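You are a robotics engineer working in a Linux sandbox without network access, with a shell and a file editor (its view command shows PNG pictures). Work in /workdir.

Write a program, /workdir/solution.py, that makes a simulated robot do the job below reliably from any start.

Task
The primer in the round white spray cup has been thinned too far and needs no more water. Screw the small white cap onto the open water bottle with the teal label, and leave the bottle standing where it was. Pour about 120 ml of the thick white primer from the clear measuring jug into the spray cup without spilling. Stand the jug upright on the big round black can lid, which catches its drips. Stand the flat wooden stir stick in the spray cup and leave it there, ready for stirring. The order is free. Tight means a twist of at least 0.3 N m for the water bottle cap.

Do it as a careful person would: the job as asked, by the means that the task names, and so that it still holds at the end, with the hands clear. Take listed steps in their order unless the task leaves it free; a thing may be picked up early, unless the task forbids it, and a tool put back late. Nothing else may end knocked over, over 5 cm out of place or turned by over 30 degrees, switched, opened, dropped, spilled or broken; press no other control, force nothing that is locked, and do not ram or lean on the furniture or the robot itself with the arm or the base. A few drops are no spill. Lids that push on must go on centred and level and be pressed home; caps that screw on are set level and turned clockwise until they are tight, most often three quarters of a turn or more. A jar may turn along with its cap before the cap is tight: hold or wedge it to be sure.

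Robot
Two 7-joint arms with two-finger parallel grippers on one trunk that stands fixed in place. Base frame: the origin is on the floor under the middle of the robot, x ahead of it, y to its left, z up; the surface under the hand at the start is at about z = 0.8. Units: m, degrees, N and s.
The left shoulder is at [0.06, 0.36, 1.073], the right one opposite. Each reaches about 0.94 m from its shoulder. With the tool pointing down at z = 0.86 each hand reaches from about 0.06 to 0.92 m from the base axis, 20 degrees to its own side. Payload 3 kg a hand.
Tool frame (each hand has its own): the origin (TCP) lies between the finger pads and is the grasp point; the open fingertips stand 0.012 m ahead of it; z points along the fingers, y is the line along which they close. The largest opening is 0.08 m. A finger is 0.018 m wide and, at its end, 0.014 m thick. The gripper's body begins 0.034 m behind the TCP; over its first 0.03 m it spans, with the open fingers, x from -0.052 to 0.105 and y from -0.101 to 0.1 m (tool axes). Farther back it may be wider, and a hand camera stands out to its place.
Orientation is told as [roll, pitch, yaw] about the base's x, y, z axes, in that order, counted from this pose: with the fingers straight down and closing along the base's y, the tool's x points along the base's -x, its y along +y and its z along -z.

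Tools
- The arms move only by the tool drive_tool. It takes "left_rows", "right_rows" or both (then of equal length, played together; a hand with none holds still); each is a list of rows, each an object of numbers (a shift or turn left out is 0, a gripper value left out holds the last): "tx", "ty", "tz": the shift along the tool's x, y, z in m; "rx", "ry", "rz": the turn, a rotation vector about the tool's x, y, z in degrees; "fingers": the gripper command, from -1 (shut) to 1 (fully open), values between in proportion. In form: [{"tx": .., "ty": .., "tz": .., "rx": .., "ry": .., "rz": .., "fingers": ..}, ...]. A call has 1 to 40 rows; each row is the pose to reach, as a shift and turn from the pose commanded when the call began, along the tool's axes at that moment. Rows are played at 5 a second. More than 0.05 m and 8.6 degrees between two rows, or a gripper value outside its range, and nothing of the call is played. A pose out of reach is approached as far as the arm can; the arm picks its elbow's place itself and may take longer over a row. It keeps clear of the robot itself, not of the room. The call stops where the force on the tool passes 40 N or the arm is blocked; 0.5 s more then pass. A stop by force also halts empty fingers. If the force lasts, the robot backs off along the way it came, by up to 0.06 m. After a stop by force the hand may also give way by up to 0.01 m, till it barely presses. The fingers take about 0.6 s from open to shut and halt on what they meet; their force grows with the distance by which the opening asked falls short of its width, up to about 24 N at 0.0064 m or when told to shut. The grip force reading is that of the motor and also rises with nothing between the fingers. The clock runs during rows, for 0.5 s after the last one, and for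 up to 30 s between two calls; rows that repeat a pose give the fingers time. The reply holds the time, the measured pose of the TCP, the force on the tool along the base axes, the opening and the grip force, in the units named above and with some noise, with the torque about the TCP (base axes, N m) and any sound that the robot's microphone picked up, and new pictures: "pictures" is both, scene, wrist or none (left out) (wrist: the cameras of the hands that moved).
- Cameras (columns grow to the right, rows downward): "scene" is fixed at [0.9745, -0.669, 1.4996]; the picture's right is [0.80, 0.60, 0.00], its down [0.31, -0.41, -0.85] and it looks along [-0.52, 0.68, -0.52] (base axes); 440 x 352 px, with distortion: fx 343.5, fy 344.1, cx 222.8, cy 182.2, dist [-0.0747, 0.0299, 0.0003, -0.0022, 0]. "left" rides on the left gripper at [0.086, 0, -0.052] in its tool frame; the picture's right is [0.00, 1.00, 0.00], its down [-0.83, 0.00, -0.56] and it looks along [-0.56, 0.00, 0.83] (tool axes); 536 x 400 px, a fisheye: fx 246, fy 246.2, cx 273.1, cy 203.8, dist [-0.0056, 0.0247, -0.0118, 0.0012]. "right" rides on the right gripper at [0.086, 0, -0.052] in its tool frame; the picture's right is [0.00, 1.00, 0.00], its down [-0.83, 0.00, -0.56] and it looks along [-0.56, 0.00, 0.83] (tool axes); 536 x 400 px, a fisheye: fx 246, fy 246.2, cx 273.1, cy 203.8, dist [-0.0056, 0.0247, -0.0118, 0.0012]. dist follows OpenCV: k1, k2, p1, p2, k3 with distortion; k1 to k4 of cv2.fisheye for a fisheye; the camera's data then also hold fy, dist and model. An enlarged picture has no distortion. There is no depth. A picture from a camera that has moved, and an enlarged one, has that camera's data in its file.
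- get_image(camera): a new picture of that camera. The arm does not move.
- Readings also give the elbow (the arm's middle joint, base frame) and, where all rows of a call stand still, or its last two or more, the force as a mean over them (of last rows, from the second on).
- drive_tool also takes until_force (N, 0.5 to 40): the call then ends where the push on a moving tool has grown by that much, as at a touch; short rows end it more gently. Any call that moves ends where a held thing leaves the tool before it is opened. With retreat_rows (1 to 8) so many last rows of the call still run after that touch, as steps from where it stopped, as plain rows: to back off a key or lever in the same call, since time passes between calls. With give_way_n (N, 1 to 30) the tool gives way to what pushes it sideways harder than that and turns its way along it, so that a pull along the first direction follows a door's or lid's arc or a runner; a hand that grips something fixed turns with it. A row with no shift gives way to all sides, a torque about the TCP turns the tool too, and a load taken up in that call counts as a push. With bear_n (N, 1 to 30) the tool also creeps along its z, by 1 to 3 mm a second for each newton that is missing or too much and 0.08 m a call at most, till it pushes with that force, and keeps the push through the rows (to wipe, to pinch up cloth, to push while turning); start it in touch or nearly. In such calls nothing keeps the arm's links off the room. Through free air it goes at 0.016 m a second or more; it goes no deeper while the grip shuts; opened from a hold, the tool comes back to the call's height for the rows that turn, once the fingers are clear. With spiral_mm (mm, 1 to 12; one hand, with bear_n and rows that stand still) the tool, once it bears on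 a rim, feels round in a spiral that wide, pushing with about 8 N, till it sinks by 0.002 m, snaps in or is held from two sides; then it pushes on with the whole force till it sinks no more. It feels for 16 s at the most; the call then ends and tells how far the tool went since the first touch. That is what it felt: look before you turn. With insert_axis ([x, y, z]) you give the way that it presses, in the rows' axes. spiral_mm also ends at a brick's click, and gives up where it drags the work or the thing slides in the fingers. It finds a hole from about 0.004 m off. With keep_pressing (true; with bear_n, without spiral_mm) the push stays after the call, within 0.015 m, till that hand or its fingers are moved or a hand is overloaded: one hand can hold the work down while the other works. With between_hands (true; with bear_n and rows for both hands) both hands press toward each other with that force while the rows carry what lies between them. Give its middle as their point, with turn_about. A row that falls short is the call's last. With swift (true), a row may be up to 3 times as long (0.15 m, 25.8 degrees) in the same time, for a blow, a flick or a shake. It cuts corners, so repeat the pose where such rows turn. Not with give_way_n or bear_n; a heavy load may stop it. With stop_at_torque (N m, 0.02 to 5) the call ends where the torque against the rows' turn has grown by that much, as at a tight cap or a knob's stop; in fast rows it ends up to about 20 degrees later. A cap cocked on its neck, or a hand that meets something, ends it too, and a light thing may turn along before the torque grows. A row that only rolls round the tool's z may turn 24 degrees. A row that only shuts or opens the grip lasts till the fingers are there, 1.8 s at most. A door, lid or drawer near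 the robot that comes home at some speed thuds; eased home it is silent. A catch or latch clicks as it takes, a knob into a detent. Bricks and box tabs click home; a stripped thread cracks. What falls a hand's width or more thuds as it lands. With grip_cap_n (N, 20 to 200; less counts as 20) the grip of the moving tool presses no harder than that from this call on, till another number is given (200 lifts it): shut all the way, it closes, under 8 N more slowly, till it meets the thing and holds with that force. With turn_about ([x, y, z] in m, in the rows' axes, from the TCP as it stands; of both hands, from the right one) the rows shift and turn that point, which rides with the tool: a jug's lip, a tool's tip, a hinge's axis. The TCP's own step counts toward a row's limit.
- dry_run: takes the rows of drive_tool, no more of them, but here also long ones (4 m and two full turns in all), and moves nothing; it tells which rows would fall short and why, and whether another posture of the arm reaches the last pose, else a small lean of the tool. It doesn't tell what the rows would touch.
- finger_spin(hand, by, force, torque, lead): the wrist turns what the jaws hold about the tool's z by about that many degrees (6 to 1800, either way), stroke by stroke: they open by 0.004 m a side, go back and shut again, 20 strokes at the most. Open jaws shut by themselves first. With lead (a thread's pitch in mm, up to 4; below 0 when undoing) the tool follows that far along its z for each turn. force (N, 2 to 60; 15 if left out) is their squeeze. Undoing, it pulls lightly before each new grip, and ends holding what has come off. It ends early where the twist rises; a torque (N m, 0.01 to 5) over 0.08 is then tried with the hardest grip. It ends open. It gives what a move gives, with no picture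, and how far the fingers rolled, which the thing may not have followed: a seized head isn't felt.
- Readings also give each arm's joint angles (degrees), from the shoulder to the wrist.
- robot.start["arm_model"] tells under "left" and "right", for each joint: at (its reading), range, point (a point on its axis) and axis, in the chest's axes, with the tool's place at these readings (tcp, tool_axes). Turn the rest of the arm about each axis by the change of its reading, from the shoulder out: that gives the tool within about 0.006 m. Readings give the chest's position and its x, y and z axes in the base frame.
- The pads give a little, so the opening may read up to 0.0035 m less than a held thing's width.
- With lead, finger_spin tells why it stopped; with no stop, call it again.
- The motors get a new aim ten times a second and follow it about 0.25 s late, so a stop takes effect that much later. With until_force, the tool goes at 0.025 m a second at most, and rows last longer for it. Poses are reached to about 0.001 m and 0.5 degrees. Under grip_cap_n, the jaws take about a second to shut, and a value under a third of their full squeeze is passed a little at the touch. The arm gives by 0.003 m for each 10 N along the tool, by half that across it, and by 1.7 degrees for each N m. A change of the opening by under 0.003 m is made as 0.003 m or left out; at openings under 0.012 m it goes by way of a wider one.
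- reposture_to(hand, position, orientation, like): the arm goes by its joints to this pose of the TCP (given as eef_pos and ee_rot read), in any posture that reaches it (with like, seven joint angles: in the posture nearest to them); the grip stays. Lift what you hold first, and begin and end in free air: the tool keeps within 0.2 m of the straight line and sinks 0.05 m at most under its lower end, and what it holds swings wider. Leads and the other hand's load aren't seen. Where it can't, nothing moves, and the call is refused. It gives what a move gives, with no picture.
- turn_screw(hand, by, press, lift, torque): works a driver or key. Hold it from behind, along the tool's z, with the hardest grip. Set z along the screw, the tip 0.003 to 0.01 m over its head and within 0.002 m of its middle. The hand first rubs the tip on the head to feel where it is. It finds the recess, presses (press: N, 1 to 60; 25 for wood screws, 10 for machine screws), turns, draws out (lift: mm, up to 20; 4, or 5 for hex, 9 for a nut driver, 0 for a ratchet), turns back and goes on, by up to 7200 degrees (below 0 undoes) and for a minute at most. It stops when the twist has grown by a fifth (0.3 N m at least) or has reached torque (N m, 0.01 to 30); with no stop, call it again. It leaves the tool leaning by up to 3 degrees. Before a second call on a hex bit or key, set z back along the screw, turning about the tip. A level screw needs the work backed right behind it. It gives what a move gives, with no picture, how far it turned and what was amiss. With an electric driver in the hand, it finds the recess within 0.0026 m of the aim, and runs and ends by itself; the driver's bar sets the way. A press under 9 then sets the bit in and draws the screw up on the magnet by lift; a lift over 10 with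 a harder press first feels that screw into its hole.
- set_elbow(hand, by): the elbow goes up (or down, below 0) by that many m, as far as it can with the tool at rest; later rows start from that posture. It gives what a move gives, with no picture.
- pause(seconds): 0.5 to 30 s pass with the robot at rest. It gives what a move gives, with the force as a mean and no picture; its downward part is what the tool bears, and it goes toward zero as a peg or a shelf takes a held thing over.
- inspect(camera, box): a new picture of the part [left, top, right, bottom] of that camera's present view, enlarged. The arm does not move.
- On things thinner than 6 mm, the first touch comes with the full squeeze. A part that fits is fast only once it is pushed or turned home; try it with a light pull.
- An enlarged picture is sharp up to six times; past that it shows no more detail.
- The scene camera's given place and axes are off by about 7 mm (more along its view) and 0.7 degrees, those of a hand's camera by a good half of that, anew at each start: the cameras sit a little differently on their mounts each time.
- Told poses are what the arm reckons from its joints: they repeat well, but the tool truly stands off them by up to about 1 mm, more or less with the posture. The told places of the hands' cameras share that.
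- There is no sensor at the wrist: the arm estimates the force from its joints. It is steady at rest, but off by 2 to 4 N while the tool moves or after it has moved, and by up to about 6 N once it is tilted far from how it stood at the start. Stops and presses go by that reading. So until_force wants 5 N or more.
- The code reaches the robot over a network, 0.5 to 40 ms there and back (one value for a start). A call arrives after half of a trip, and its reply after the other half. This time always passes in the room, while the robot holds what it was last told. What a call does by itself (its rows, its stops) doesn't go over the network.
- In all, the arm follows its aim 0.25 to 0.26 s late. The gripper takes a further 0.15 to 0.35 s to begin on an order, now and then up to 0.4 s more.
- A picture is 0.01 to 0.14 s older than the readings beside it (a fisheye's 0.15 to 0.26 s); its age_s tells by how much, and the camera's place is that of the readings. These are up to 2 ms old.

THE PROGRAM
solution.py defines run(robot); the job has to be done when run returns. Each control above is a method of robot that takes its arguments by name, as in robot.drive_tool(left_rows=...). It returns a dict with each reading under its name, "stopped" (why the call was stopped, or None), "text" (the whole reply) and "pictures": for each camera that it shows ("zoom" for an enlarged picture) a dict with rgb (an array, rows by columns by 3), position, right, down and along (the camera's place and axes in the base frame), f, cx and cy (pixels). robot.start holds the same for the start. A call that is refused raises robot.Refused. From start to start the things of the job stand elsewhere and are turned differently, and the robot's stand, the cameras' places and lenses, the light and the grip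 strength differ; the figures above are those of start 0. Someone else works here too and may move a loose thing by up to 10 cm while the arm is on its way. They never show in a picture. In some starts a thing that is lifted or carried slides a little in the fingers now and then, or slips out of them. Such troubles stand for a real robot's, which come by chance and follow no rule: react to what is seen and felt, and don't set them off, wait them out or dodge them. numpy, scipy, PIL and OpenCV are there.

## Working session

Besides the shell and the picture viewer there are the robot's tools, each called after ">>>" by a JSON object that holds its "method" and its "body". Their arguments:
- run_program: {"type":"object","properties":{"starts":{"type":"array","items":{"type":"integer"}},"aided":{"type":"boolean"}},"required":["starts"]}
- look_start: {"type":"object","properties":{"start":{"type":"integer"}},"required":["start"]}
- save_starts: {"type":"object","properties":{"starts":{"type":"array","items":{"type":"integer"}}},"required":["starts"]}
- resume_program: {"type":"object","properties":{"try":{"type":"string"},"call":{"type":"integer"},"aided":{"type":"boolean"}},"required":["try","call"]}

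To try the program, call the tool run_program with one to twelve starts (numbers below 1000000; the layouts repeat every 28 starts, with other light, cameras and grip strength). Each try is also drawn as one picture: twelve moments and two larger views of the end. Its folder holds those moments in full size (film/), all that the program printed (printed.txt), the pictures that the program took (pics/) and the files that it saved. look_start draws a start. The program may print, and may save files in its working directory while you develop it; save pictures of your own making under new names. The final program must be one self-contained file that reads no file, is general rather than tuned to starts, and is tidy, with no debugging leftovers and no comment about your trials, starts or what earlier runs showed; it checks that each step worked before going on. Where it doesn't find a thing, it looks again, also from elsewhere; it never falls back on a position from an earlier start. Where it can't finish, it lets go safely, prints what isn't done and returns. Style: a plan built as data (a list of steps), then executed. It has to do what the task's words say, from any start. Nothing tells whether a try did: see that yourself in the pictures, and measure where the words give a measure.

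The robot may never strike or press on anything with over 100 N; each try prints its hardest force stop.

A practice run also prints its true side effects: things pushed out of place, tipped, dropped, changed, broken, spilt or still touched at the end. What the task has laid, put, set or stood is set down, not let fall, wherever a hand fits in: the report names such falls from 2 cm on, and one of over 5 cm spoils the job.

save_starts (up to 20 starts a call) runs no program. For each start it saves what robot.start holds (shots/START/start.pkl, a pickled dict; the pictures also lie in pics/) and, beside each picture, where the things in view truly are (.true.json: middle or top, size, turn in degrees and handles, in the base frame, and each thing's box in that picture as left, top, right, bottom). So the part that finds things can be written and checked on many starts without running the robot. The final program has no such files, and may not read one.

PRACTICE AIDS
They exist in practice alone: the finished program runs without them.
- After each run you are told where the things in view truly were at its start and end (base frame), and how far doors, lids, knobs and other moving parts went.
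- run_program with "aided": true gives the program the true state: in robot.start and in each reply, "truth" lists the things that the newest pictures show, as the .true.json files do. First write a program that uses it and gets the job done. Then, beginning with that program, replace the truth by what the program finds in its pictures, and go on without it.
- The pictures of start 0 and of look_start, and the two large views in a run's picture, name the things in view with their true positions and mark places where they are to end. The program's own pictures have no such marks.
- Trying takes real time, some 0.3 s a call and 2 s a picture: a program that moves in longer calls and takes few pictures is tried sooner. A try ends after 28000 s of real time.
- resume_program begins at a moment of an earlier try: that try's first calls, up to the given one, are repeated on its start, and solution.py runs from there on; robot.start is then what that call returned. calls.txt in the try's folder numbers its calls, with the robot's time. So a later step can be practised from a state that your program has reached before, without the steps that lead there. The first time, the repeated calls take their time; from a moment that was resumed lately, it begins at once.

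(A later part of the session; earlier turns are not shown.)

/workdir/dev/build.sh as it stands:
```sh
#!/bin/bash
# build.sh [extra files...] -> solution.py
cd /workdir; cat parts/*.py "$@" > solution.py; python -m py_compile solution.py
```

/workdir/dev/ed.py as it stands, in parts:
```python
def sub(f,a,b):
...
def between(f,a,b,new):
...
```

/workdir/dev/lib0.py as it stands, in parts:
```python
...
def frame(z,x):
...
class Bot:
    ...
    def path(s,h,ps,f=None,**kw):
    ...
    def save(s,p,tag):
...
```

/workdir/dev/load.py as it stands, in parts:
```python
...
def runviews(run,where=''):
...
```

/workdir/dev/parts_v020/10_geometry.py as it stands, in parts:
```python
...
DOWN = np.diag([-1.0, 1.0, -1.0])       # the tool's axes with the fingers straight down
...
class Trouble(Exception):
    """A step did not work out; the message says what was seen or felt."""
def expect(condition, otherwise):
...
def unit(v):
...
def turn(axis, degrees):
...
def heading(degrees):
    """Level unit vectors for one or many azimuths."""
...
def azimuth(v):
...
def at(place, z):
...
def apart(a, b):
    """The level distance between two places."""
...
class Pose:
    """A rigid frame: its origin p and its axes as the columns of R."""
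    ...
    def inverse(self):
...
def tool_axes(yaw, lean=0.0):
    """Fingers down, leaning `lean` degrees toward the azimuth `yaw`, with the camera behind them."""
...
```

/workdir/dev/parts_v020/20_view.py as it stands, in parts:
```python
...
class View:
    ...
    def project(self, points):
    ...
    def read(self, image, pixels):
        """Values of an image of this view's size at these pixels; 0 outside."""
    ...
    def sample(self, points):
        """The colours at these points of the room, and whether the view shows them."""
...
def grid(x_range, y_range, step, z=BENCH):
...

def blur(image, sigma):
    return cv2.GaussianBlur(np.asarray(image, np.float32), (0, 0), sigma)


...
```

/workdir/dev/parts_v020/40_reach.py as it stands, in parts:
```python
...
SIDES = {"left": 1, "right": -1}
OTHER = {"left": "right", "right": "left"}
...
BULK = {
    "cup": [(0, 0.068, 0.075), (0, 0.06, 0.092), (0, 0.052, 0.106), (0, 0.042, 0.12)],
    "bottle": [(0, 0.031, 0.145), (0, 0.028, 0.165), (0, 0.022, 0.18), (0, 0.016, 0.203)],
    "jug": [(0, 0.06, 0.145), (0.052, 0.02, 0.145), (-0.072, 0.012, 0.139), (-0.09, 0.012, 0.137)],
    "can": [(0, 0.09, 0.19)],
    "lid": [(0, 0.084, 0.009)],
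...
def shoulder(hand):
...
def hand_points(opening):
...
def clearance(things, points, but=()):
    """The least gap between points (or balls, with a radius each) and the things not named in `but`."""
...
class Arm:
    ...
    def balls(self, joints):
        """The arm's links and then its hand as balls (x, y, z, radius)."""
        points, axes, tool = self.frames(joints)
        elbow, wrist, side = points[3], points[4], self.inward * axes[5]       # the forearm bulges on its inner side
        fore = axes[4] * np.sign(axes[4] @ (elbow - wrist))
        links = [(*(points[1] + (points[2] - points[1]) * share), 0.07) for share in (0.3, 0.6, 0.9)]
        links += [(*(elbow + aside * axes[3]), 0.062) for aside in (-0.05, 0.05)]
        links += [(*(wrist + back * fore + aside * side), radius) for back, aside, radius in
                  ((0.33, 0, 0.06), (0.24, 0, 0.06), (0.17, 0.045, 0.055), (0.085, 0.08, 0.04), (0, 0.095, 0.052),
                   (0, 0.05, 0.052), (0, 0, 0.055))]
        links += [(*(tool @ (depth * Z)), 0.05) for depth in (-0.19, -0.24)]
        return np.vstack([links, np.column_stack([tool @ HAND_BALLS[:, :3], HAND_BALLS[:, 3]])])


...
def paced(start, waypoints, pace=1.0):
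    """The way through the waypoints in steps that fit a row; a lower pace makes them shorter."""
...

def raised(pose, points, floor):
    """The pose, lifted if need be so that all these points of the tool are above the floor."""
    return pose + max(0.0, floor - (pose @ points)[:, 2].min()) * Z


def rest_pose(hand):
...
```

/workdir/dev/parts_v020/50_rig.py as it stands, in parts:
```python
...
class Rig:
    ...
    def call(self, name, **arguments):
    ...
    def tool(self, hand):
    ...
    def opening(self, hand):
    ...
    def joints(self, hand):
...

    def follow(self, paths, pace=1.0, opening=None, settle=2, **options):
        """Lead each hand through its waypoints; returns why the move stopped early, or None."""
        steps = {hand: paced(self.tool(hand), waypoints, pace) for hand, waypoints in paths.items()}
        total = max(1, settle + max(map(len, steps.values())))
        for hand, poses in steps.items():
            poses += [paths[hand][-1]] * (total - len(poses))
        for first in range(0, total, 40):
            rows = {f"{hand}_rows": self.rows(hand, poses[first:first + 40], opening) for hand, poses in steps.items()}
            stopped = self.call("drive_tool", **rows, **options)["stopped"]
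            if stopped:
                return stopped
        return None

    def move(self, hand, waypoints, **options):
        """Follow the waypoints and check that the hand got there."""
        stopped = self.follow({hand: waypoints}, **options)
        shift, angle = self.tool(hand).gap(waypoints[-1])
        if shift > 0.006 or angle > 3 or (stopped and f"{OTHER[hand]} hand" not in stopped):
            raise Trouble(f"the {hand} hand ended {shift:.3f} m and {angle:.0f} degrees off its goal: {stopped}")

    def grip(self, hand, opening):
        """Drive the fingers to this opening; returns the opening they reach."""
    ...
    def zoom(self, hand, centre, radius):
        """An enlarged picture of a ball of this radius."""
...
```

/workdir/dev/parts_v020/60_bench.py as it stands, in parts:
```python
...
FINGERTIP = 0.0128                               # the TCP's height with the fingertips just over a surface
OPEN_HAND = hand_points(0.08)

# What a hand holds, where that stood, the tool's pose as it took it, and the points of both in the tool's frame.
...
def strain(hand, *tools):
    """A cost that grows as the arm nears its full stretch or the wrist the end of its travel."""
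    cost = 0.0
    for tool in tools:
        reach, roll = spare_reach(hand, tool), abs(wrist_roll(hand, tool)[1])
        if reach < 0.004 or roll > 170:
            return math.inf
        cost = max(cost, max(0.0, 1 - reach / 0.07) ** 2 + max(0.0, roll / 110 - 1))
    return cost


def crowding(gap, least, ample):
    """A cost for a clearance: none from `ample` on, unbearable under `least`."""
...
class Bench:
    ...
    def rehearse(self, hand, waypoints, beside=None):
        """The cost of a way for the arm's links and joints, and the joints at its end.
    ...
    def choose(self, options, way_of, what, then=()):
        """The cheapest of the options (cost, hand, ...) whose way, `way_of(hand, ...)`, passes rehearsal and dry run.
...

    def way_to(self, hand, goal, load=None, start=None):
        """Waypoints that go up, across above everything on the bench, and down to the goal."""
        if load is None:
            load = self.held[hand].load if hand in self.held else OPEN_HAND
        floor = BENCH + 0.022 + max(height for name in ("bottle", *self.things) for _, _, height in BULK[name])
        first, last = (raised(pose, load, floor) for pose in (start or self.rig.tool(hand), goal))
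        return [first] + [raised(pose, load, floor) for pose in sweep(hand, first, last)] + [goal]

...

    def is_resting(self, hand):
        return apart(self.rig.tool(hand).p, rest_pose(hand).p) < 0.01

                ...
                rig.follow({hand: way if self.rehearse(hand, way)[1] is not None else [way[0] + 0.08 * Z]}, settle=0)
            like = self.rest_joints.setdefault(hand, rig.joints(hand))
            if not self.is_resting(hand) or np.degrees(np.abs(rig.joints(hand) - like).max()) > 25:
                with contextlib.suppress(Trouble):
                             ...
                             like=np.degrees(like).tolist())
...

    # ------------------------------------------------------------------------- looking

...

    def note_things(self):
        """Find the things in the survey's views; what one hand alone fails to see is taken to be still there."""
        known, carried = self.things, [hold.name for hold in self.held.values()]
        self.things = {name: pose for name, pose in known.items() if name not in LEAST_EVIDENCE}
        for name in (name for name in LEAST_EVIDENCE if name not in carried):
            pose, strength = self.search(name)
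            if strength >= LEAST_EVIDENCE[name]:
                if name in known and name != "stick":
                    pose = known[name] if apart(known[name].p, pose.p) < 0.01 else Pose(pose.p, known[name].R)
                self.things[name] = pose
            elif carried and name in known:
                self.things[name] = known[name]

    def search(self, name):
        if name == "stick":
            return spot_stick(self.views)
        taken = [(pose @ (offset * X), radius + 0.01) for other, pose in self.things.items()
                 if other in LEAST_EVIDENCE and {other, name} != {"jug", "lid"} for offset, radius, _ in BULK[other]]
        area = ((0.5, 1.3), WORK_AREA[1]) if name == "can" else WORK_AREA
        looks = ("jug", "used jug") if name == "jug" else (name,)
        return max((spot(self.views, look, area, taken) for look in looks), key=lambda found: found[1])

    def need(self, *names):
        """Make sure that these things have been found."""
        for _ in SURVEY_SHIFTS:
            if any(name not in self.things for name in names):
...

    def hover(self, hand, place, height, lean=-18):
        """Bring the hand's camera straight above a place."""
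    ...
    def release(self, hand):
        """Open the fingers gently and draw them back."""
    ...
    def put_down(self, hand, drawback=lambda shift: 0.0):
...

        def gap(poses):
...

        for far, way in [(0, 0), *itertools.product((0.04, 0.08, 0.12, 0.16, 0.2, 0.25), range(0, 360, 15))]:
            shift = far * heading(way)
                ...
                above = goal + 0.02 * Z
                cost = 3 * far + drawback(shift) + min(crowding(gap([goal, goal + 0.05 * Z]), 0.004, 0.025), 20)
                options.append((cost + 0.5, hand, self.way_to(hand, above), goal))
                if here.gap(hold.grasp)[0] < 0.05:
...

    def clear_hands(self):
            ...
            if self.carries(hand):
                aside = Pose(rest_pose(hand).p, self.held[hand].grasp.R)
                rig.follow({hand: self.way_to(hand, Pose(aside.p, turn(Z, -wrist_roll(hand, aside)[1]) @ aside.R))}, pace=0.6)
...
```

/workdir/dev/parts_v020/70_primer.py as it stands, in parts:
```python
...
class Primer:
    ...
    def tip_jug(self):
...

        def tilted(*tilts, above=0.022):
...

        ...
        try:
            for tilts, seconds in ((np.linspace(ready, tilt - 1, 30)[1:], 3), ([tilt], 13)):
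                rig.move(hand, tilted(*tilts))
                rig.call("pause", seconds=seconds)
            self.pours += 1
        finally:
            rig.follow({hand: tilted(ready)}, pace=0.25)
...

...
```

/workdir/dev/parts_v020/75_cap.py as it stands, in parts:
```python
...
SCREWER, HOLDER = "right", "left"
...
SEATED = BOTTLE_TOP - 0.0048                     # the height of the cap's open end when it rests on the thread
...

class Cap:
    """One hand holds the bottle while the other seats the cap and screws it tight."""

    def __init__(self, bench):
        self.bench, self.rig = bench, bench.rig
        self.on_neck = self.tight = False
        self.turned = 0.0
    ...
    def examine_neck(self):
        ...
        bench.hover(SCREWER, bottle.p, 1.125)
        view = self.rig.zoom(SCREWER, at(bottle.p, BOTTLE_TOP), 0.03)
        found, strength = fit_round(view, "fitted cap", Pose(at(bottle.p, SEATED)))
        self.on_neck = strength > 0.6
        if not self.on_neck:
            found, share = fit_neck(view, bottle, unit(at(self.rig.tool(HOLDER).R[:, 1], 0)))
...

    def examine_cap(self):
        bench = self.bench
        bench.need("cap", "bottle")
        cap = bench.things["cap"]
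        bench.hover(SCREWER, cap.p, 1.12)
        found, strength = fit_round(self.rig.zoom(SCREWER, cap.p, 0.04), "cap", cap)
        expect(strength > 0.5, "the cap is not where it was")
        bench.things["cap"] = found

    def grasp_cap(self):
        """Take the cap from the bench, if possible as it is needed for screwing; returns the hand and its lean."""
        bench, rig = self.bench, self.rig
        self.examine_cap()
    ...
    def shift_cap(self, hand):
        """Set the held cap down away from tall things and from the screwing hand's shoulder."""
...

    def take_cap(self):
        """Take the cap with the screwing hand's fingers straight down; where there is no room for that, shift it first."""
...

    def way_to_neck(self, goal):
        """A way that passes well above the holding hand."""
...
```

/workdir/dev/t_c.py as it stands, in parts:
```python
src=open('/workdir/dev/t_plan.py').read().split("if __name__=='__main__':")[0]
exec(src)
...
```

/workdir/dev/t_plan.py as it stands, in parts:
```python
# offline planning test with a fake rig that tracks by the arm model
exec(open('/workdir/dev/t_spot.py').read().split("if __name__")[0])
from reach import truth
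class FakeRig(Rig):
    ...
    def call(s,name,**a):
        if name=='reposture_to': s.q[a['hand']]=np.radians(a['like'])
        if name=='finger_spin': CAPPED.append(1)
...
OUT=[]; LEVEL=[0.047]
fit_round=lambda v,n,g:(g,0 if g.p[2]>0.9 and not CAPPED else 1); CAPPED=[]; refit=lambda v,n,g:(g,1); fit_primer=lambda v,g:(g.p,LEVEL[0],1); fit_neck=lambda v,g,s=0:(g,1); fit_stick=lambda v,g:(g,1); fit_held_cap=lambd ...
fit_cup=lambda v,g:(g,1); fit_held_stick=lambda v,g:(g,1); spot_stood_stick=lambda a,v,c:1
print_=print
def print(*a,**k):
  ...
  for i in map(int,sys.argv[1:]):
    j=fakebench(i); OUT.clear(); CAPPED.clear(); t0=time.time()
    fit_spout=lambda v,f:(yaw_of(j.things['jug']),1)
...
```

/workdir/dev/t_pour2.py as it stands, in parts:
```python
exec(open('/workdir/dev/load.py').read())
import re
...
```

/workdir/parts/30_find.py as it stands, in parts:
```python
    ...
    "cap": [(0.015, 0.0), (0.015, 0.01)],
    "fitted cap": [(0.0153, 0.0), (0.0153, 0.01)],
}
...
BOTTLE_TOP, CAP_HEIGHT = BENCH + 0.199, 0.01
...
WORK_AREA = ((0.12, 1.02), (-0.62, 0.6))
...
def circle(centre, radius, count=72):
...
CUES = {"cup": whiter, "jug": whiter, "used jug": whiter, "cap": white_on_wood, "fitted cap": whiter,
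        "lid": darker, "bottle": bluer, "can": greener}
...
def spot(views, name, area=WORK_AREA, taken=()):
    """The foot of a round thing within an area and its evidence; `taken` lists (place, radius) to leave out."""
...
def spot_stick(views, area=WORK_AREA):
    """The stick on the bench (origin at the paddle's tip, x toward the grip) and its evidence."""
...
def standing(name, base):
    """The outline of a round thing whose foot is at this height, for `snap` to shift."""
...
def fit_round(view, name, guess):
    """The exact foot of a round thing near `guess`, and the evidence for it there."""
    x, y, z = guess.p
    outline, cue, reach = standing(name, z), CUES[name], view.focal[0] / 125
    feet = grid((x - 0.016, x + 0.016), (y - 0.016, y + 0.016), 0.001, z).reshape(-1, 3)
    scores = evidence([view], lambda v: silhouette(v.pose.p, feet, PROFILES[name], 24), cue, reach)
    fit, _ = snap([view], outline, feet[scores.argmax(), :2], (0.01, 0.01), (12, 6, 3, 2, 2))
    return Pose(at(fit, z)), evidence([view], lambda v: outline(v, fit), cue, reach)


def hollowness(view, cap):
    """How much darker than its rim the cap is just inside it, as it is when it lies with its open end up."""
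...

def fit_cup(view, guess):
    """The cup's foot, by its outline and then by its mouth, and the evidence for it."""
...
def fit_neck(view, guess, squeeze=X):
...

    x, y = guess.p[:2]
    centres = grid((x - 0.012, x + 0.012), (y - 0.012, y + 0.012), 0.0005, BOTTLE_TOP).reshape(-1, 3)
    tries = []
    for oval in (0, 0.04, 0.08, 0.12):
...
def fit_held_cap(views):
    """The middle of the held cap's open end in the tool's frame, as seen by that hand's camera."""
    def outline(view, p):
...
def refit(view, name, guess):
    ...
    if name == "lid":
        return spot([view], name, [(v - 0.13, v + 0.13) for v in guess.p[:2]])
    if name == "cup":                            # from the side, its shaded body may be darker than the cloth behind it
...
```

```bash
cd /workdir; cat > /tmp/e.py <<'E'
import sys; sys.path.insert(0,'/workdir/dev')
from ed import *
between('30_find.py','def hollowness(view, cap):','def fit_cup(view, guess):','''def ring_contrast(view, cap, first, second):
    """How much paler (as a log ratio) the cap's upper end is at the first radius than at the second."""
    tones = [view.read(view.pale, view.project(circle(cap.p + CAP_HEIGHT * Z, radius))) + 15 for radius in (first, second)]
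    return np.median(np.log(tones[0] / tones[1]))


''')
# arm model: shoulder
sub('40_reach.py','''        links = [(*(points[1] + (points[2] - points[1]) * share), 0.07) for share in (0.3, 0.6, 0.9)]
''','''        links = [(*points[1], 0.09)] + [(*(points[1] + (points[2] - points[1]) * share), 0.07) for share in (0.3, 0.6, 0.9)]
''')
# rig: resume
between('50_rig.py','    def follow(self, paths','    def move(self, hand','''    def follow(self, paths, pace=1.0, opening=None, settle=2, resumes=5, **options):
        """Lead each hand through its waypoints; returns why the move stopped early, or None."""
        steps = {hand: paced(self.tool(hand), waypoints, pace) for hand, waypoints in paths.items()}
        total = max(1, settle + max(map(len, steps.values())))
        for hand, poses in steps.items():
            poses += [paths[hand][-1]] * (total - len(poses))
        for first in range(0, total, 40):
            rows = {f"{hand}_rows": self.rows(hand, poses[first:first + 40], opening) for hand, poses in steps.items()}
            stopped = self.call("drive_tool", **rows, **options)["stopped"]
            if not stopped:
                continue
            if not resumes or "left the tool" not in stopped or any(f"{hand} hand" in stopped for hand in paths):
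                return stopped
            # The idle hand's light hold on the springy bottle can read as lost; that need not stop this move.
            paths = {hand: still_ahead(self.tool(hand), poses[first:]) for hand, poses in steps.items()}
            return self.follow(paths, pace, opening, settle, resumes - 1, **options)
        return None

''')
sub('50_rig.py','''        if shift > 0.006 or angle > 3 or (stopped and f"{OTHER[hand]} hand" not in stopped):
''','''        if shift > 0.006 or angle > 3 or stopped:
''')
sub('40_reach.py','''def raised(pose, points, floor):''','''def still_ahead(here, steps):
    """The steps of a way from the nearest one on."""
    return steps[np.argmin([np.dot(here.gap(step), (1, 0.005)) for step in steps]):]


def raised(pose, points, floor):''')
sub('60_bench.py','''    """A cost that grows as the arm nears its full stretch or the wrist the end of its travel."""''',
'''    """A cost that grows as the arm nears its full stretch or reaches far across, or the wrist nears its stop."""''')
sub('60_bench.py','''        cost = max(cost, max(0.0, 1 - reach / 0.07) ** 2 + max(0.0, roll / 110 - 1))
''','''        across = max(0.0, -SIDES[hand] * tool.p[1] - 0.15)
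        cost = max(cost, max(0.0, 1 - reach / 0.07) ** 2 + max(0.0, roll / 110 - 1) + 6 * across)
''')
between('60_bench.py','    def is_resting(self, hand):','    # ------------------------------------------------------------------------- looking','''    def rest(self, hand):
        """Where a hand waits; a loaded one stays well over the bench, in case its load slips."""
        return rest_pose(hand) + 0.1 * X if hand in self.held else rest_pose(hand)

    def is_resting(self, hand):
        return apart(self.rig.tool(hand).p, self.rest(hand).p) < 0.01

    def rise(self, hand):
        """Lift the hand far above everything, on a slant if the arm cannot go straight up."""
        here, options = self.rig.tool(hand), []
        if here.p[2] > SWING_HEIGHT - 0.01:
            return
        for far, way in [(0, 0), *itertools.product((0.06, 0.12, 0.2), range(0, 360, 30))]:
            top = Pose(at(here.p + far * heading(way), SWING_HEIGHT), here.R)
            gaps = [clearance(self.things, pose @ self.load(hand)) for pose in [here, *paced(here, [top], 0.5)]]
            options.append((5 * far + crowding(min(gaps), min(0.004, gaps[0] - 0.002), 0.03), hand, top))
        _, top = self.choose(options, lambda hand, top: [top], "get clear of the bench")
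        self.rig.move(hand, [top], pace=0.5)

    def park(self, *hands):
        """Take these hands to their places of rest, with the arms in their usual posture."""
        rig = self.rig
        for hand in hands:
            rest = self.rest(hand)
            way = self.way_to(hand, rest)
            if not self.is_resting(hand) and self.rehearse(hand, way)[1] is not None:
                rig.follow({hand: way}, settle=0)
            like = self.rest_joints.setdefault(hand, rig.joints(hand))
            if not self.is_resting(hand) or np.degrees(np.abs(rig.joints(hand) - like).max()) > 25:
                self.rise(hand)
                with contextlib.suppress(Trouble):
                    rig.call("reposture_to", hand=hand, position=rest.p.tolist(), orientation=[0, 0, 0],
                             like=np.degrees(like).tolist())
            expect(self.is_resting(hand), f"the {hand} hand does not get to its place of rest")

''')
sub('60_bench.py','''    def way_to(self, hand, goal, load=None, start=None):
        """Waypoints that go up, across above everything on the bench, and down to the goal."""
        if load is None:
            load = self.held[hand].load if hand in self.held else OPEN_HAND
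''','''    def load(self, hand):
        return self.held[hand].load if hand in self.held else OPEN_HAND

    def way_to(self, hand, goal, load=None, start=None):
        """Waypoints that go up, across above everything on the bench, and down to the goal."""
        load = self.load(hand) if load is None else load
''')
sub('60_bench.py','''OPEN_HAND = hand_points(0.08)
''','''SWING_HEIGHT = 1.2                               # from this height up, the hand may swing about as the joints take it
OPEN_HAND = hand_points(0.08)
''')
sub('60_bench.py','aside = Pose(rest_pose(hand).p, self.held[hand].grasp.R)','aside = Pose(self.rest(hand).p, self.held[hand].grasp.R)')
sub('60_bench.py','itertools.product((0.04, 0.08, 0.12, 0.16, 0.2, 0.25), range(0, 360, 15))]:','itertools.product((0.04, 0.08, 0.12, 0.16, 0.2, 0.25, 0.3, 0.36), range(0, 360, 15))]:')
sub('60_bench.py','''                cost = 3 * far + drawback(shift) + min(crowding(gap([goal, goal + 0.05 * Z]), 0.004, 0.025), 20)
''','''                awkward = strain(hand, goal) + crowding(gap([goal, goal + 0.05 * Z]), 0.004, 0.025)
                cost = 3 * far + drawback(shift) + min(awkward, 20)
''')
between('60_bench.py','    def note_things(self):','    def need(self, *names):','''    def note_things(self):
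        """Find the things in the survey's views; what one hand alone fails to see is taken to be still there."""
        known, carried = self.things, [hold.name for hold in self.held.values()]
        self.things = {name: pose for name, pose in known.items() if name not in LEAST_EVIDENCE}
        for name in (name for name in LEAST_EVIDENCE if name not in carried):
            pose = self.search(name, known.get(name))
            if pose or (carried and name in known):
                self.things[name] = pose or known[name]

    def search(self, name, last):
        """Where the survey shows a thing, or None; a round one is first looked for at its last place."""
        if name == "stick":
            pose, strength = spot_stick(self.views)
            return pose if strength >= LEAST_EVIDENCE[name] else None
        taken = [(pose @ (offset * X), radius + 0.01) for other, pose in self.things.items()
                 if other in LEAST_EVIDENCE and {other, name} != {"jug", "lid"} for offset, radius, _ in BULK[other]]
        looks = ("jug", "used jug") if name == "jug" else (name,)
        areas = [((0.5, 1.3), WORK_AREA[1])] if name == "can" else [around(last.p, 0.03), WORK_AREA] if last else [WORK_AREA]
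        for area in areas:
            pose, strength = max((spot(self.views, look, area, taken) for look in looks), key=lambda found: found[1])
            if strength >= LEAST_EVIDENCE[name]:
                return pose if not last else last if apart(last.p, pose.p) < 0.01 else Pose(pose.p, last.R)
        return None

''')
sub('20_view.py','''def blur(image, sigma):''','''def around(place, reach):
    """The ranges of x and y within this reach of a place."""
    return [(middle - reach, middle + reach) for middle in place[:2]]


def blur(image, sigma):''')
sub('30_find.py','''    x, y, z = guess.p
    outline, cue, reach = standing(name, z), CUES[name], view.focal[0] / 125
    feet = grid((x - 0.016, x + 0.016), (y - 0.016, y + 0.016), 0.001, z).reshape(-1, 3)
''','''    base, cue, reach = guess.p[2], CUES[name], view.focal[0] / 125
    outline, feet = standing(name, base), grid(*around(guess.p, 0.016), 0.001, base).reshape(-1, 3)
''')
sub('30_find.py','return Pose(at(fit, z)), evidence','return Pose(at(fit, base)), evidence')
sub('30_find.py','''    x, y = guess.p[:2]
    centres = grid((x - 0.012, x + 0.012), (y - 0.012, y + 0.012), 0.0005, BOTTLE_TOP).reshape(-1, 3)
''','''    centres = grid(*around(guess.p, 0.013), 0.0005, BOTTLE_TOP).reshape(-1, 3)
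''')
sub('30_find.py','spot([view], name, [(v - 0.13, v + 0.13) for v in guess.p[:2]])','spot([view], name, around(guess.p, 0.13))')
# pouring
sub('70_primer.py','''            for tilts, seconds in ((np.linspace(ready, tilt - 1, 30)[1:], 3), ([tilt], 13)):
                rig.move(hand, tilted(*tilts))
                rig.call("pause", seconds=seconds)
            self.pours += 1
''','''            rig.move(hand, tilted(*np.linspace(ready, tilt - 1, 30)[1:]))
            for _ in range(3):                   # the last degree in short steps, since the arm tends to overshoot
                rig.call("pause", seconds=1.5)
                if (rig.tool(hand) @ self.grip.inverse()).R[2, 2] > math.cos(math.radians(tilt - 0.2)):
                    rig.move(hand, tilted(tilt - 0.2))
            rig.call("pause", seconds=12)
            self.pours += 1
''')
# cap
sub('75_cap.py','''        view = self.rig.zoom(SCREWER, at(bottle.p, BOTTLE_TOP), 0.03)
        found, strength = fit_round(view, "fitted cap", Pose(at(bottle.p, SEATED)))
        self.on_neck = strength > 0.6
''','''        view = self.rig.zoom(SCREWER, at(bottle.p, BOTTLE_TOP), 0.033)
        found, strength = fit_round(view, "fitted cap", Pose(at(bottle.p, SEATED)))
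        self.on_neck = strength > 0.45 and ring_contrast(view, found, 0.009, 0.02) > 0.4
''')
between('75_cap.py','    def examine_cap(self):','    def grasp_cap(self):','''    def examine_cap(self):
        """Look straight down on the cap for its exact place, and whether it lies with its open end up."""
        bench = self.bench
        bench.need("cap", "bottle")
        cap = bench.things["cap"]
        bench.hover(SCREWER, cap.p, 1.12)
        view = self.rig.zoom(SCREWER, cap.p, 0.04)
        found, strength = fit_round(view, "cap", cap)
        expect(strength > 0.5, "the cap is not where it was")
        bench.things["cap"], self.upside_down = found, ring_contrast(view, found, 0.0136, 0.0116) > 0.04

''')
sub('75_cap.py','self.on_neck = self.tight = False','self.on_neck = self.tight = self.upside_down = False')
between('75_cap.py','    def take_cap(self):','    def way_to_neck(self, goal):','''    def turn_over(self, giver):
        """Pass the cap to the other hand, which takes it by its other end."""
        bench, rig, taker = self.bench, self.rig, OTHER[giver]
        hold = bench.held[giver]
        rig.move(giver, bench.way_to(giver, meeting_pose(giver)), pace=0.7)
        grasp = Pose(rig.tool(giver) @ (self.held_cap(giver) + (FINGERTIP - CAP_HEIGHT) * Z), meeting_pose(taker).R)
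        rig.move(taker, bench.way_to(taker, grasp @ Pose(-0.08 * Z)), opening=0.046)
        rig.move(taker, [grasp], pace=0.15, until_force=8)
        expect(rig.grip(taker, 0.0) > 0.026, "the other hand did not get hold of the cap")
        bench.held[taker] = hold._replace(grasp=easy_pose(taker, hold.grasp.p))
        bench.release(giver)
        bench.park(giver)

    def take_cap(self):
        """Take the cap by its closed end with the screwing hand's fingers straight down; shift or turn it till that works."""
        if self.on_neck:
            return
        for _ in range(5):
            hand, lean = self.grasp_cap()
            if self.upside_down and not lean:
                self.turn_over(hand)
                hand = OTHER[hand]
            elif (hand, lean) == (SCREWER, 0):
                return
            self.shift_cap(hand)
        raise Trouble("there is no room to take the cap level")

    def held_cap(self, hand=SCREWER):
        """Where the cap's outer end is in the tool's frame."""
        rig = self.rig
        expect(rig.opening(hand) > 0.026, "the cap has slipped out of the fingers")
        offset, share = fit_held_cap([rig.zoom(hand, rig.tool(hand) @ (0.008 * Z), 0.025)])
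        return offset if share > 0.4 else FINGERTIP * Z

    def screwing_pose(self):
        return easy_pose(SCREWER, at(self.bench.things["bottle"].p, SEATED + FINGERTIP))

''')
sub('75_cap.py','''

class Cap:''','''

def easy_pose(hand, place):
    """Fingers straight down at this place, with the wrist in the middle of its travel."""
    return Pose(place, tool_axes(azimuth(place - shoulder(hand)) - 45 * SIDES[hand]))


def meeting_pose(hand):
    """The hands face each other over the bench, with their fingers crosswise."""
    return Pose((0.46, 0, 1.17), tool_axes(-90 * SIDES[hand], 90) @ turn(Z, 135 + 45 * SIDES[hand]))


class Cap:''')
sub('30_find.py','"""The middle of the held cap\'s open end in','"""The middle of the held cap\'s outer end in')
E
python /tmp/e.py
cat > dev/t_b.py <<'E'
exec(open('/workdir/dev/load.py').read())
for run in sorted(glob.glob('runs/017*')+glob.glob('runs/020*')):
    if run.endswith('119'): continue
    o=[]
    for v in runviews(run,'examine_neck$'):
        f,s=fit_round(v,'fitted cap',Pose(at(v.things['bottle'].p,SEATED))); o.append('%.2f/%.2f'%(s,ring_contrast(v,f,0.009,0.02)))
    print(run[5:].replace('start',''),*o)
E
python dev/t_b.py | cut -c1-200; sed -i 's/^fit_cup=lambda v,g:(g,1);/ring_contrast=lambda v,c,a,b:(1 if a<b else FLIP.pop() if FLIP else 0); FLIP=[]; fit_cup=lambda v,g:(g,1);/; s/j=fakebench(i); OUT.clear();/j=fakebench(i); FLIP[:]=[1]*int(os.environ.get("FLIP",0)); OUT.clear();/' dev/t_plan.py; python dev/t_plan.py $(seq 0 13) > /tmp/p1.txt & python dev/t_plan.py $(seq 14 27) > /tmp/p2.txt; wait; cat /tmp/p1.txt /tmp/p2.txt | cut -c1-250
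```

```text
017_102 0.34/-0.01 0.31/0.18 0.32/0.13 0.90/1.12
017_105 0.33/0.13 0.29/0.12 0.28/-0.09 0.82/0.90
017_85 0.26/0.18 0.35/0.18 0.08/-0.13 0.84/1.02
017_87 0.42/0.11 0.41/0.11 0.40/0.06 0.11/-0.23 0.83/0.79
017_90 0.33/0.10 0.25/0.09 0.22/0.08 0.87/1.02
017_92 0.27/0.16 0.31/0.17 0.24/-0.35 0.85/1.09
017_93 0.34/0.06 0.33/0.12 0.22/0.01 0.88/0.96
017_94 0.07/-0.05 0.32/0.08 0.16/-0.20 0.82/0.95
017_95 0.48/-0.09 0.23/0.11 0.14/1.74 0.84/0.85
017_96 0.27/0.16 0.19/0.10 0.21/-0.39 0.83/1.00
017_97 0.28/-0.01 0.37/-0.05 0.17/-0.24 0.81/0.73
017_98 0.45/0.04 0.37/0.04 0.12/-0.12 0.83/0.93
020_112 0.29/0.14 0.37/0.08 0.37/-0.09 0.85/1.13
020_113 0.37/-0.00 0.31/-0.02 0.31/0.09 0.85/1.04
020_114 0.30/0.02 0.42/0.06 0.36/0.07 0.85/0.67
020_115 0.32/0.17 0.32/0.16 0.28/-0.08 0.87/1.02
020_116 0.38/0.13 0.36/0.13 0.14/0.06 0.88/0.80
020_117 0.31/-0.09 0.28/0.10 0.40/-0.14 0.73/0.98
020_118 0.35/0.14 0.29/0.00 0.16/-0.21 0.79/0.90 0.71/0.88 0.72/0.87 0.71/0.87 0.80/0.89
020_120 0.43/0.11 0.30/0.04 0.18/-0.17 0.51/0.04 0.32/0.11 0.24/-0.10 0.48/0.12 0.45/0.16 0.28/0.17 0.47/0.13 0.35/0.10 0.34/0.12 0.86/0.71 0.91/0.81 0.91/0.72 0.91/0.69
020_121 0.27/-0.04 0.20/-0.11 0.17/1.25 0.67/0.58 0.68/0.60 0.56/0.57 0.63/0.58 0.71/0.65
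020_122 0.25/-0.04 0.27/0.04 0.22/0.04 0.81/0.81
020_123 0.26/0.15 0.25/-0.08 0.14/-0.09 0.81/0.89
0 pour[l] 1.6+0.0 | the lid[l] 0.0+0.0 | the cap[r] 4.4+0.9 l-25 | e place[r] 1.1+0.5 [ 0.51 -0.1 ] | the cap[r] 0.0+0.0 l0 |  bottle[l] 1.1+0.1 | e stick[l] 0.0+0.0 a0.205 s1 4s
1 pour[r] 1.1+0.0 | the lid[r] 1.2+0.0 | the cap[r] 0.3+0.2 l0 |  bottle[l] 1.7+0.1 | e stick[r] 0.0+0.0 a0.205 s1 4s
2 pour[r] 1.6+0.0 | the lid[r] 0.5+0.0 | the cap[r] 4.6+0.9 l-8 | e place[r] 0.5+0.7 [ 0.41 -0.4 ] | the cap[r] 0.0+0.2 l0 |  bottle[l] 0.1+0.6 | e stick[r] 0.4+0.2 a0.285 s1 5s
3 pour[l] 0.5+0.0 | the lid[l] 0.0+0.0 | the cap[r] 0.1+0.0 l0 |  bottle[l] 0.5+0.2 | e stick[l] 1.2+0.0 a0.242 s-1 3s
4 pour[r] 1.0+0.0 | the lid[r] 0.7+0.0 | the cap[r] 0.1+0.5 l0 |  bottle[l] 0.0+0.0 | e stick[l] 1.2+0.7 a0.242 s-1 7s
5 pour[l] 0.5+0.0 | the lid[l] 0.0+0.0 | the cap[r] 4.1+0.3 l-25 | e place[r] 0.3+0.0 [ 0.41 -0.42] | the cap[r] 0.3+0.7 l0 |  bottle[l] 1.4+0.2 | e stick[l] 1.4+0.3 a0.205 s1 6s
6 pour[l] 0.9+0.0 | the lid[l] 0.0+0.0 | the cap[r] 0.1+0.0 l0 |  bottle[l] 0.5+0.0 | e stick[r] 0.5+0.0 a0.242 s-1 4s
7 pour[r] 0.9+0.0 | the lid[r] 0.6+0.0 | the cap[r] 4.3+0.8 l-8 | e place[r] 0.6+0.4 [ 0.42 -0.46] | the cap[r] 0.0+0.0 l0 |  bottle[l] 1.2+0.0 | e stick[l] 0.4+0.0 a0.242 s1 4s
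8 pour[l] 0.7+0.0 | the lid[l] 0.0+0.0 | the cap[r] 0.0+0.0 l0 |  bottle[l] 0.1+0.9 | e stick[l] 0.4+0.0 a0.242 s-1 4s
9 pour[l] 0.7+0.0 | the lid[l] 0.0+0.0 | the cap[r] 0.1+0.6 l0 |  bottle[l] 2.3+0.0 | e stick[l] 0.0+0.3 a0.205 s1 4s
10 pour[l] 0.5+0.0 | the lid[l] 0.0+0.0 | the cap[r] 0.5+0.4 l0 |  bottle[l] 0.2+0.3 | e stick[l] 0.0+0.0 a0.205 s1 3s
11 pour[r] 0.7+0.0 | the lid[r] 0.0+0.0 | the cap[r] 0.2+0.8 l0 |  bottle[l] 1.2+0.0 | e stick[r] 0.4+0.1 a0.285 s1 4s
12 pour[l] 0.5+0.0 | the lid[l] 0.0+0.0 | the cap[r] 0.2+0.0 l0 |  bottle[l] 0.9+0.0 | e stick[l] 0.0+0.2 a0.205 s1 3s
13 pour[l] 1.0+0.0 | the lid[l] 0.1+0.0 | the cap[r] 0.1+0.3 l0 |  bottle[l] 0.8+0.0 | e stick[r] 0.4+0.0 a0.242 s-1 3s
14 pour[r] 2.5+0.0 | the lid[r] 0.8+0.0 | the cap[r] 0.3+0.4 l0 |  bottle[l] 1.9+0.0 | e stick[r] 0.1+0.0 a0.205 s1 3s
15 pour[l] 1.5+0.0 | the lid[l] 0.1+0.0 | the cap[r] 4.0+0.3 l-25 | e place[r] 0.4+0.0 [ 0.5  -0.08] | the cap[r] 0.0+0.1 l0 |  bottle[l] 1.0+0.0 | e stick[l] 0.0+0.0 a0.205 s1 6s
16 pour[r] 1.1+0.0 | the lid[r] 0.0+0.0 | the cap[r] 0.6+0.9 l0 |  bottle[l] 1.7+1.8 | e stick[r] 1.0+0.0 a0.242 s-1 2s
17 pour[l] 0.5+0.0 | the lid[l] 0.0+0.0 | the cap[l] 5.4+0.9 l-25 | e place[l] 1.3+0.4 [0.43 0.04] | the cap[r] 0.0+0.2 l0 |  bottle[l] 0.0+0.0 | e stick[r] 0.4+0.0 a0.205 s1 5s
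18 pour[r] 0.7+0.0 | the lid[r] 0.3+0.0 | the cap[r] 0.0+0.7 l0 |  bottle[l] 0.7+0.0 | e stick[r] 0.2+0.9 a0.205 s1 5s
19 pour[l] 0.5+0.0 | the lid[l] 0.0+0.0 | the cap[r] 4.5+0.2 l-25 | e place[r] 0.4+0.0 [ 0.47 -0.18] | the cap[r] 0.0+0.0 l0 |  bottle[l] 1.9+0.5 | e stick[l] 0.0+0.0 a0.205 s1 5s
20 pour[l] 0.5+0.0 | the lid[l] 0.0+0.0 | the cap[l] 4.5+0.4 l15 | e place[l] 1.8+0.4 [0.37 0.05] | the cap[r] 0.2+0.0 l0 |  bottle[l] 0.6+0.0 | e stick[r] 0.2+0.0 a0.242 s1 6s
21 pour[l] 1.8+0.0 | the lid[l] 0.0+0.0 | the cap[r] 0.1+0.0 l0 |  bottle[l] 2.1+0.0 | e stick[r] 0.2+0.0 a0.205 s1 2s
22 pour[l] 0.6+0.0 | the lid[l] 0.1+0.0 | the cap[r] 0.1+0.0 l0 |  bottle[l] 0.7+0.0 | e stick[l] 0.2+0.0 a0.242 s1 3s
23 pour[l] 0.7+0.0 | the lid[l] 0.0+0.0 | the cap[r] 0.2+0.0 l0 |  bottle[l] 0.9+0.0 | e stick[l] 0.0+0.0 a0.205 s1 3s
24 pour[l] 0.9+0.0 | the lid[l] 0.1+0.0 | the cap[r] 4.5+0.8 l-25 | e place[r] 1.1+0.4 [ 0.42 -0.4 ] | the cap[r] 0.2+0.4 l0 |  bottle[l] 0.3+0.1 | e stick[l] 0.0+0.2 a0.205 s1 5s
25 pour[r] 1.0+0.0 | the lid[r] 0.2+0.0 | the cap[r] 4.3+0.4 l8 | e place[r] 0.4+0.2 [ 0.49 -0.42] | the cap[r] 0.0+0.0 l0 |  bottle[l] 0.9+0.0 | e stick[r] 0.2+0.0 a0.242 s1 4s
26 pour[r] 2.1+0.0 | the lid[r] 1.3+0.0 | the cap[r] 0.1+0.0 l0 | FAIL hold_bottle the right hand does not get to its place of rest | e stick[r] 0.4+0.2 a0.285 s1 3s
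27 pour[l] 1.2+0.0 | the lid[l] 0.0+0.0 | the cap[r] 0.8+0.6 l0 |  bottle[l] 1.0+0.3 | e stick[l] 0.0+0.0 a0.205 s1 3s
```

```bash
cd /workdir; cat dev/x_only.py; ls dev/x_*; python - <<'E'
import re
s=open('/workdir/dev/t_plan.py').read()
s=s.replace("if name=='reposture_to': s.q[a['hand']]=np.radians(a['like'])","if name=='reposture_to': s.q[a['hand']]=np.radians(a['like']); s.follow({a['hand']:[Pose(a['position'],DOWN)]}); OUT.append('repo')")
open('/workdir/dev/t_plan.py','w').write(s)
E
cat > dev/t_b.py <<'E'
exec(open('/workdir/dev/load.py').read())
ims=[]
for run in ('020_start115','020_start117'):
    V=[v for v in runviews('runs/'+run,'survey')][:8]
    P=grid((0.0,1.1),(-1.1,1.1),0.003); acc=np.zeros(P.shape); w=np.zeros(P.shape[:2])+1e-6
    for v in V:
        rgb,seen=v.sample(P); k=seen*np.maximum(0,-unit(P-v.pose.p)[...,2])**6; acc+=rgb*k[...,None]; w+=k
    im=(acc/w[...,None]).clip(0,255).astype(np.uint8)
    for y in (-0.6,-0.54,0,0.54): cv2.circle(im,(int((y+1.1)/0.003),int(0.44/0.003)),3,(255,0,0),-1)
    ims.append(im[::-1,::-1])
Image.fromarray(np.vstack(ims)).save('/tmp/a.png')
E
python dev/t_b.py; (FLIP=1 CAP=1 python dev/t_plan.py $(seq 0 13) > /tmp/p1.txt & FLIP=1 CAP=1 python dev/t_plan.py $(seq 14 27) > /tmp/p2.txt; wait); cat /tmp/p1.txt /tmp/p2.txt | cut -c1-250
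```

```text
_mp=make_plan
def make_plan(bench): return _mp(bench)[3:]
dev/x_only.py
dev/x_stick.py
0 the cap[r] 4.4+0.9 l-25 | e place[r] 1.1+0.5 [ 0.51 -0.1 ] | the cap[r] 0.0+0.0 l0 |  bottle[l] 1.1+0.1 3s
1 the cap[r] 0.3+0.2 l0 | e place[l] 1.0+0.0 [ 0.43 -0.1 ] | the cap[r] 0.0+0.0 l0 |  bottle[l] 1.7+0.2 2s
2 the cap[r] 4.6+0.9 l-8 | e place[r] 0.5+0.7 [ 0.41 -0.4 ] | the cap[r] 0.0+0.2 l0 |  bottle[l] 0.1+0.3 3s
3 the cap[r] 0.1+0.0 l0 | e place[l] 1.4+0.0 [ 0.49 -0.22] | the cap[r] 0.0+0.0 l0 |  bottle[l] 0.0+0.0 | repo | e bench[l] 0.0+0.0 | repo 2s
4 the cap[r] 0.1+0.5 l0 | e place[l] 2.3+0.0 [0.37 0.05] | the cap[r] 0.4+0.0 l0 |  bottle[l] 0.8+0.0 2s
5 the cap[r] 4.1+0.3 l-25 | e place[r] 0.3+0.0 [ 0.41 -0.42] | the cap[r] 0.3+0.7 l0 |  bottle[l] 1.4+0.1 3s
6 the cap[r] 0.1+0.0 l0 | e place[l] 1.3+0.0 [ 0.4  -0.24] | the cap[r] 0.0+0.1 l0 |  bottle[l] 0.5+0.0 2s
7 the cap[r] 4.3+0.8 l-8 | e place[r] 0.6+0.4 [ 0.42 -0.46] | the cap[r] 0.0+0.0 l0 |  bottle[l] 1.2+0.0 2s
8 the cap[r] 0.0+0.0 l0 | e place[l] 0.9+0.0 [ 0.39 -0.18] | the cap[r] 0.0+0.0 l0 |  bottle[l] 0.9+0.0 | repo 2s
9 the cap[r] 0.1+0.6 l0 | e place[l] 0.9+0.0 [ 0.43 -0.15] | the cap[r] 0.0+0.0 l0 |  bottle[l] 1.2+0.0 2s
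10 the cap[r] 0.5+0.4 l0 | e place[l] 1.4+0.0 [0.42 0.1 ] | the cap[r] 0.0+0.0 l0 |  bottle[l] 0.4+0.1 2s
11 the cap[r] 0.2+0.8 l0 | e place[l] 2.3+0.0 [ 0.37 -0.05] | the cap[r] 0.2+0.0 l0 |  bottle[l] 1.2+0.0 2s
12 the cap[r] 0.2+0.0 l0 | e place[l] 1.2+0.0 [ 0.48 -0.22] | the cap[r] 0.0+0.0 l0 |  bottle[l] 0.9+0.0 | repo 2s
13 the cap[r] 0.1+0.3 l0 | e place[l] 1.4+0.0 [ 0.43 -0.26] | the cap[r] 0.0+0.0 l0 |  bottle[l] 0.8+0.0 2s
14 the cap[r] 0.3+0.4 l0 | e place[l] 0.9+0.0 [ 0.53 -0.15] | the cap[r] 0.0+0.0 l0 |  bottle[l] 1.8+0.0 2s
15 the cap[r] 4.0+0.3 l-25 | e place[r] 0.4+0.0 [ 0.5  -0.08] | the cap[r] 0.0+0.1 l0 |  bottle[l] 1.0+0.0 3s
16 the cap[r] 0.6+0.5 l0 | e place[l] 1.1+0.0 [ 0.47 -0.15] | the cap[r] 0.0+0.0 l0 |  bottle[l] 2.2+0.0 2s
17 the cap[l] 5.4+0.9 l-25 | e place[l] 1.3+0.5 [0.43 0.04] | the cap[r] 0.0+0.2 l0 |  bottle[l] 0.0+0.3 3s
18 the cap[r] 0.0+0.7 l0 | e place[l] 2.9+0.4 [ 0.34 -0.33] | the cap[r] 0.0+0.9 l0 | repo |  bottle[l] 0.0+0.3 3s
19 the cap[r] 4.5+0.2 l-25 | e place[r] 0.4+0.0 [ 0.47 -0.18] | the cap[r] 0.0+0.0 l0 |  bottle[l] 1.7+0.0 2s
20 the cap[r] 4.3+0.7 l8 | e place[r] 0.5+0.5 [ 0.41 -0.35] | the cap[r] 0.0+0.2 l0 |  bottle[l] 0.5+0.1 3s
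21 the cap[r] 0.1+0.0 l0 | e place[l] 0.9+0.0 [ 0.57 -0.13] | the cap[r] 0.0+0.0 l0 |  bottle[l] 2.1+0.0 2s
22 the cap[r] 0.1+0.0 l0 | e place[l] 2.1+0.0 [0.44 0.09] | the cap[r] 0.0+0.0 l0 |  bottle[l] 0.0+0.0 | repo | e bench[l] 0.0+0.0 | repo 2s
23 the cap[r] 0.2+0.0 l0 | e place[l] 1.2+0.0 [ 0.45 -0.23] | the cap[r] 0.0+0.0 l0 |  bottle[l] 0.9+0.0 2s
24 the cap[r] 4.5+0.8 l-25 | e place[r] 1.1+0.4 [ 0.42 -0.4 ] | the cap[r] 0.2+0.4 l0 |  bottle[l] 0.3+0.9 3s
25 the cap[r] 4.3+0.7 l8 | e place[r] 0.4+0.2 [ 0.49 -0.42] | the cap[r] 0.0+0.0 l0 |  bottle[l] 0.9+0.0 3s
26 the cap[r] 0.1+0.0 l0 | e place[l] 1.3+0.1 [ 0.42 -0.24] | the cap[r] 0.0+0.0 l0 |  bottle[l] 0.5+0.0 2s
27 the cap[r] 0.8+0.6 l0 | e place[l] 1.4+0.0 [0.57 0.05] | the cap[r] 0.0+0.0 l0 |  bottle[l] 1.0+0.0 | repo 2s
```

View /tmp/a.png

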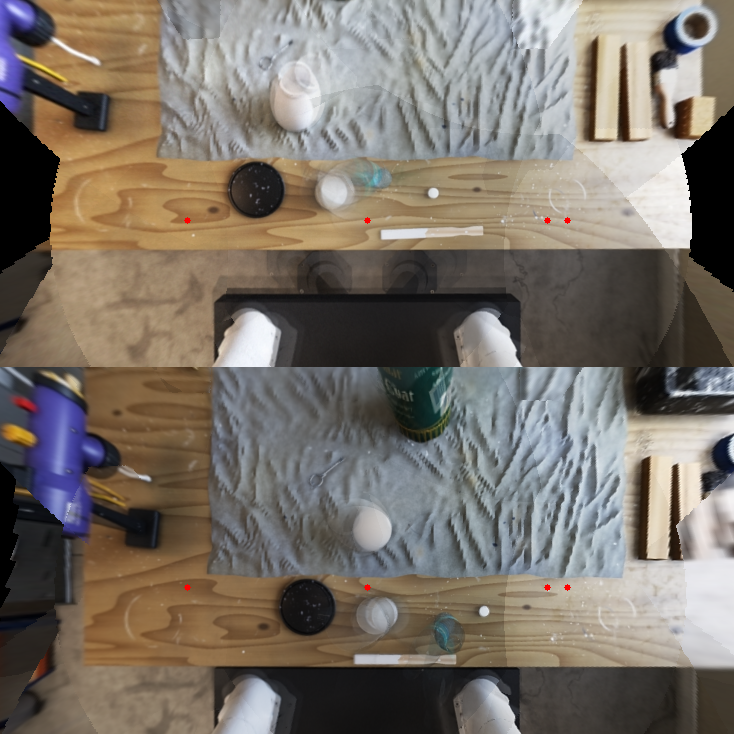

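```bash
cd /workdir; sed -n '100,106p' runs/020_start120/calls.txt | cut -c1-150; printf '\n_mp=make_plan\ndef make_plan(bench): return _mp(bench)[2:3]\n' > dev/x_cap.py; dev/build.sh dev/hooks.py dev/x_cap.py
```

```text
100 244.5 s drive_tool
101 247.9 s drive_tool
102 251.3 s drive_tool
103 257.4 s drive_tool
104 259.2 s reposture_to
105 266.8 s dry_run
106 270.9 s drive_tool
```

>>> {"method": "resume_program", "body": {"try": "020_start120", "call": 104, "aided": true}}

```text
start 120: the program crashed; ended at 259 s after 0 calls; force stops 0; side effects: water bottle/cap tipped; picture: runs/021_start120/film.png
truly, at the start (base frame, m): water bottle middle [0.403, 0.022, 0.899], turned -32.0 degrees; measuring jug middle [0.338, 0.196, 0.872], turned -11.0 degrees; spray cup middle [0.623, -0.135, 0.86], turned -152.0 degrees; primer can lid middle [0.43, 0.38, 0.804], turned -90.0 degrees; stir stick middle [0.278, -0.052, 0.802], turned 84.0 degrees; water bottle cap middle [0.42, -0.15, 0.805], turned -90.0 degrees
truly, at the end (base frame, m): water bottle middle [0.404, 0.022, 0.899], turned -31.0 degrees; measuring jug middle [0.442, 0.371, 0.881], turned -53.0 degrees; spray cup middle [0.623, -0.135, 0.86], turned -152.0 degrees; primer can lid middle [0.429, 0.379, 0.804], turned -90.0 degrees; stir stick middle [0.278, -0.052, 0.802], turned 84.0 degrees
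Traceback (most recent call last):
  File "solution.py", line 1822, in run
    try: _run(robot)
         ~~~~^^^^^^^
  File "solution.py", line 1739, in run
    bench = Bench(robot)
  File "solution.py", line 1816, in _keep
    _OBJ['bench']=self; _init(self,robot)
                        ~~~~~^^^^^^^^^^^^
  File "solution.py", line 968, in __init__
    self.rig = Rig(robot)
               ~~~^^^^^^^
  File "solution.py", line 835, in __init__
    self.lens = {hand: View(robot.start["pictures"][hand], self.tool(hand)) for hand in SIDES}
                            ~~~~~~~~~~~~~~~~~~~~~~~^^^^^^
KeyError: 'left'

Traceback (most recent call last):
  File "solution.py", line 1827, in run
    _pk.dump(dict(log=_LOG,views=_VIEWS,mount=_OBJ['bench'].rig.mount),open('log.pkl','wb'))
                                              ^^^^^^^^^^^^^^^^^
AttributeError: 'Bench' object has no attribute 'rig'
```

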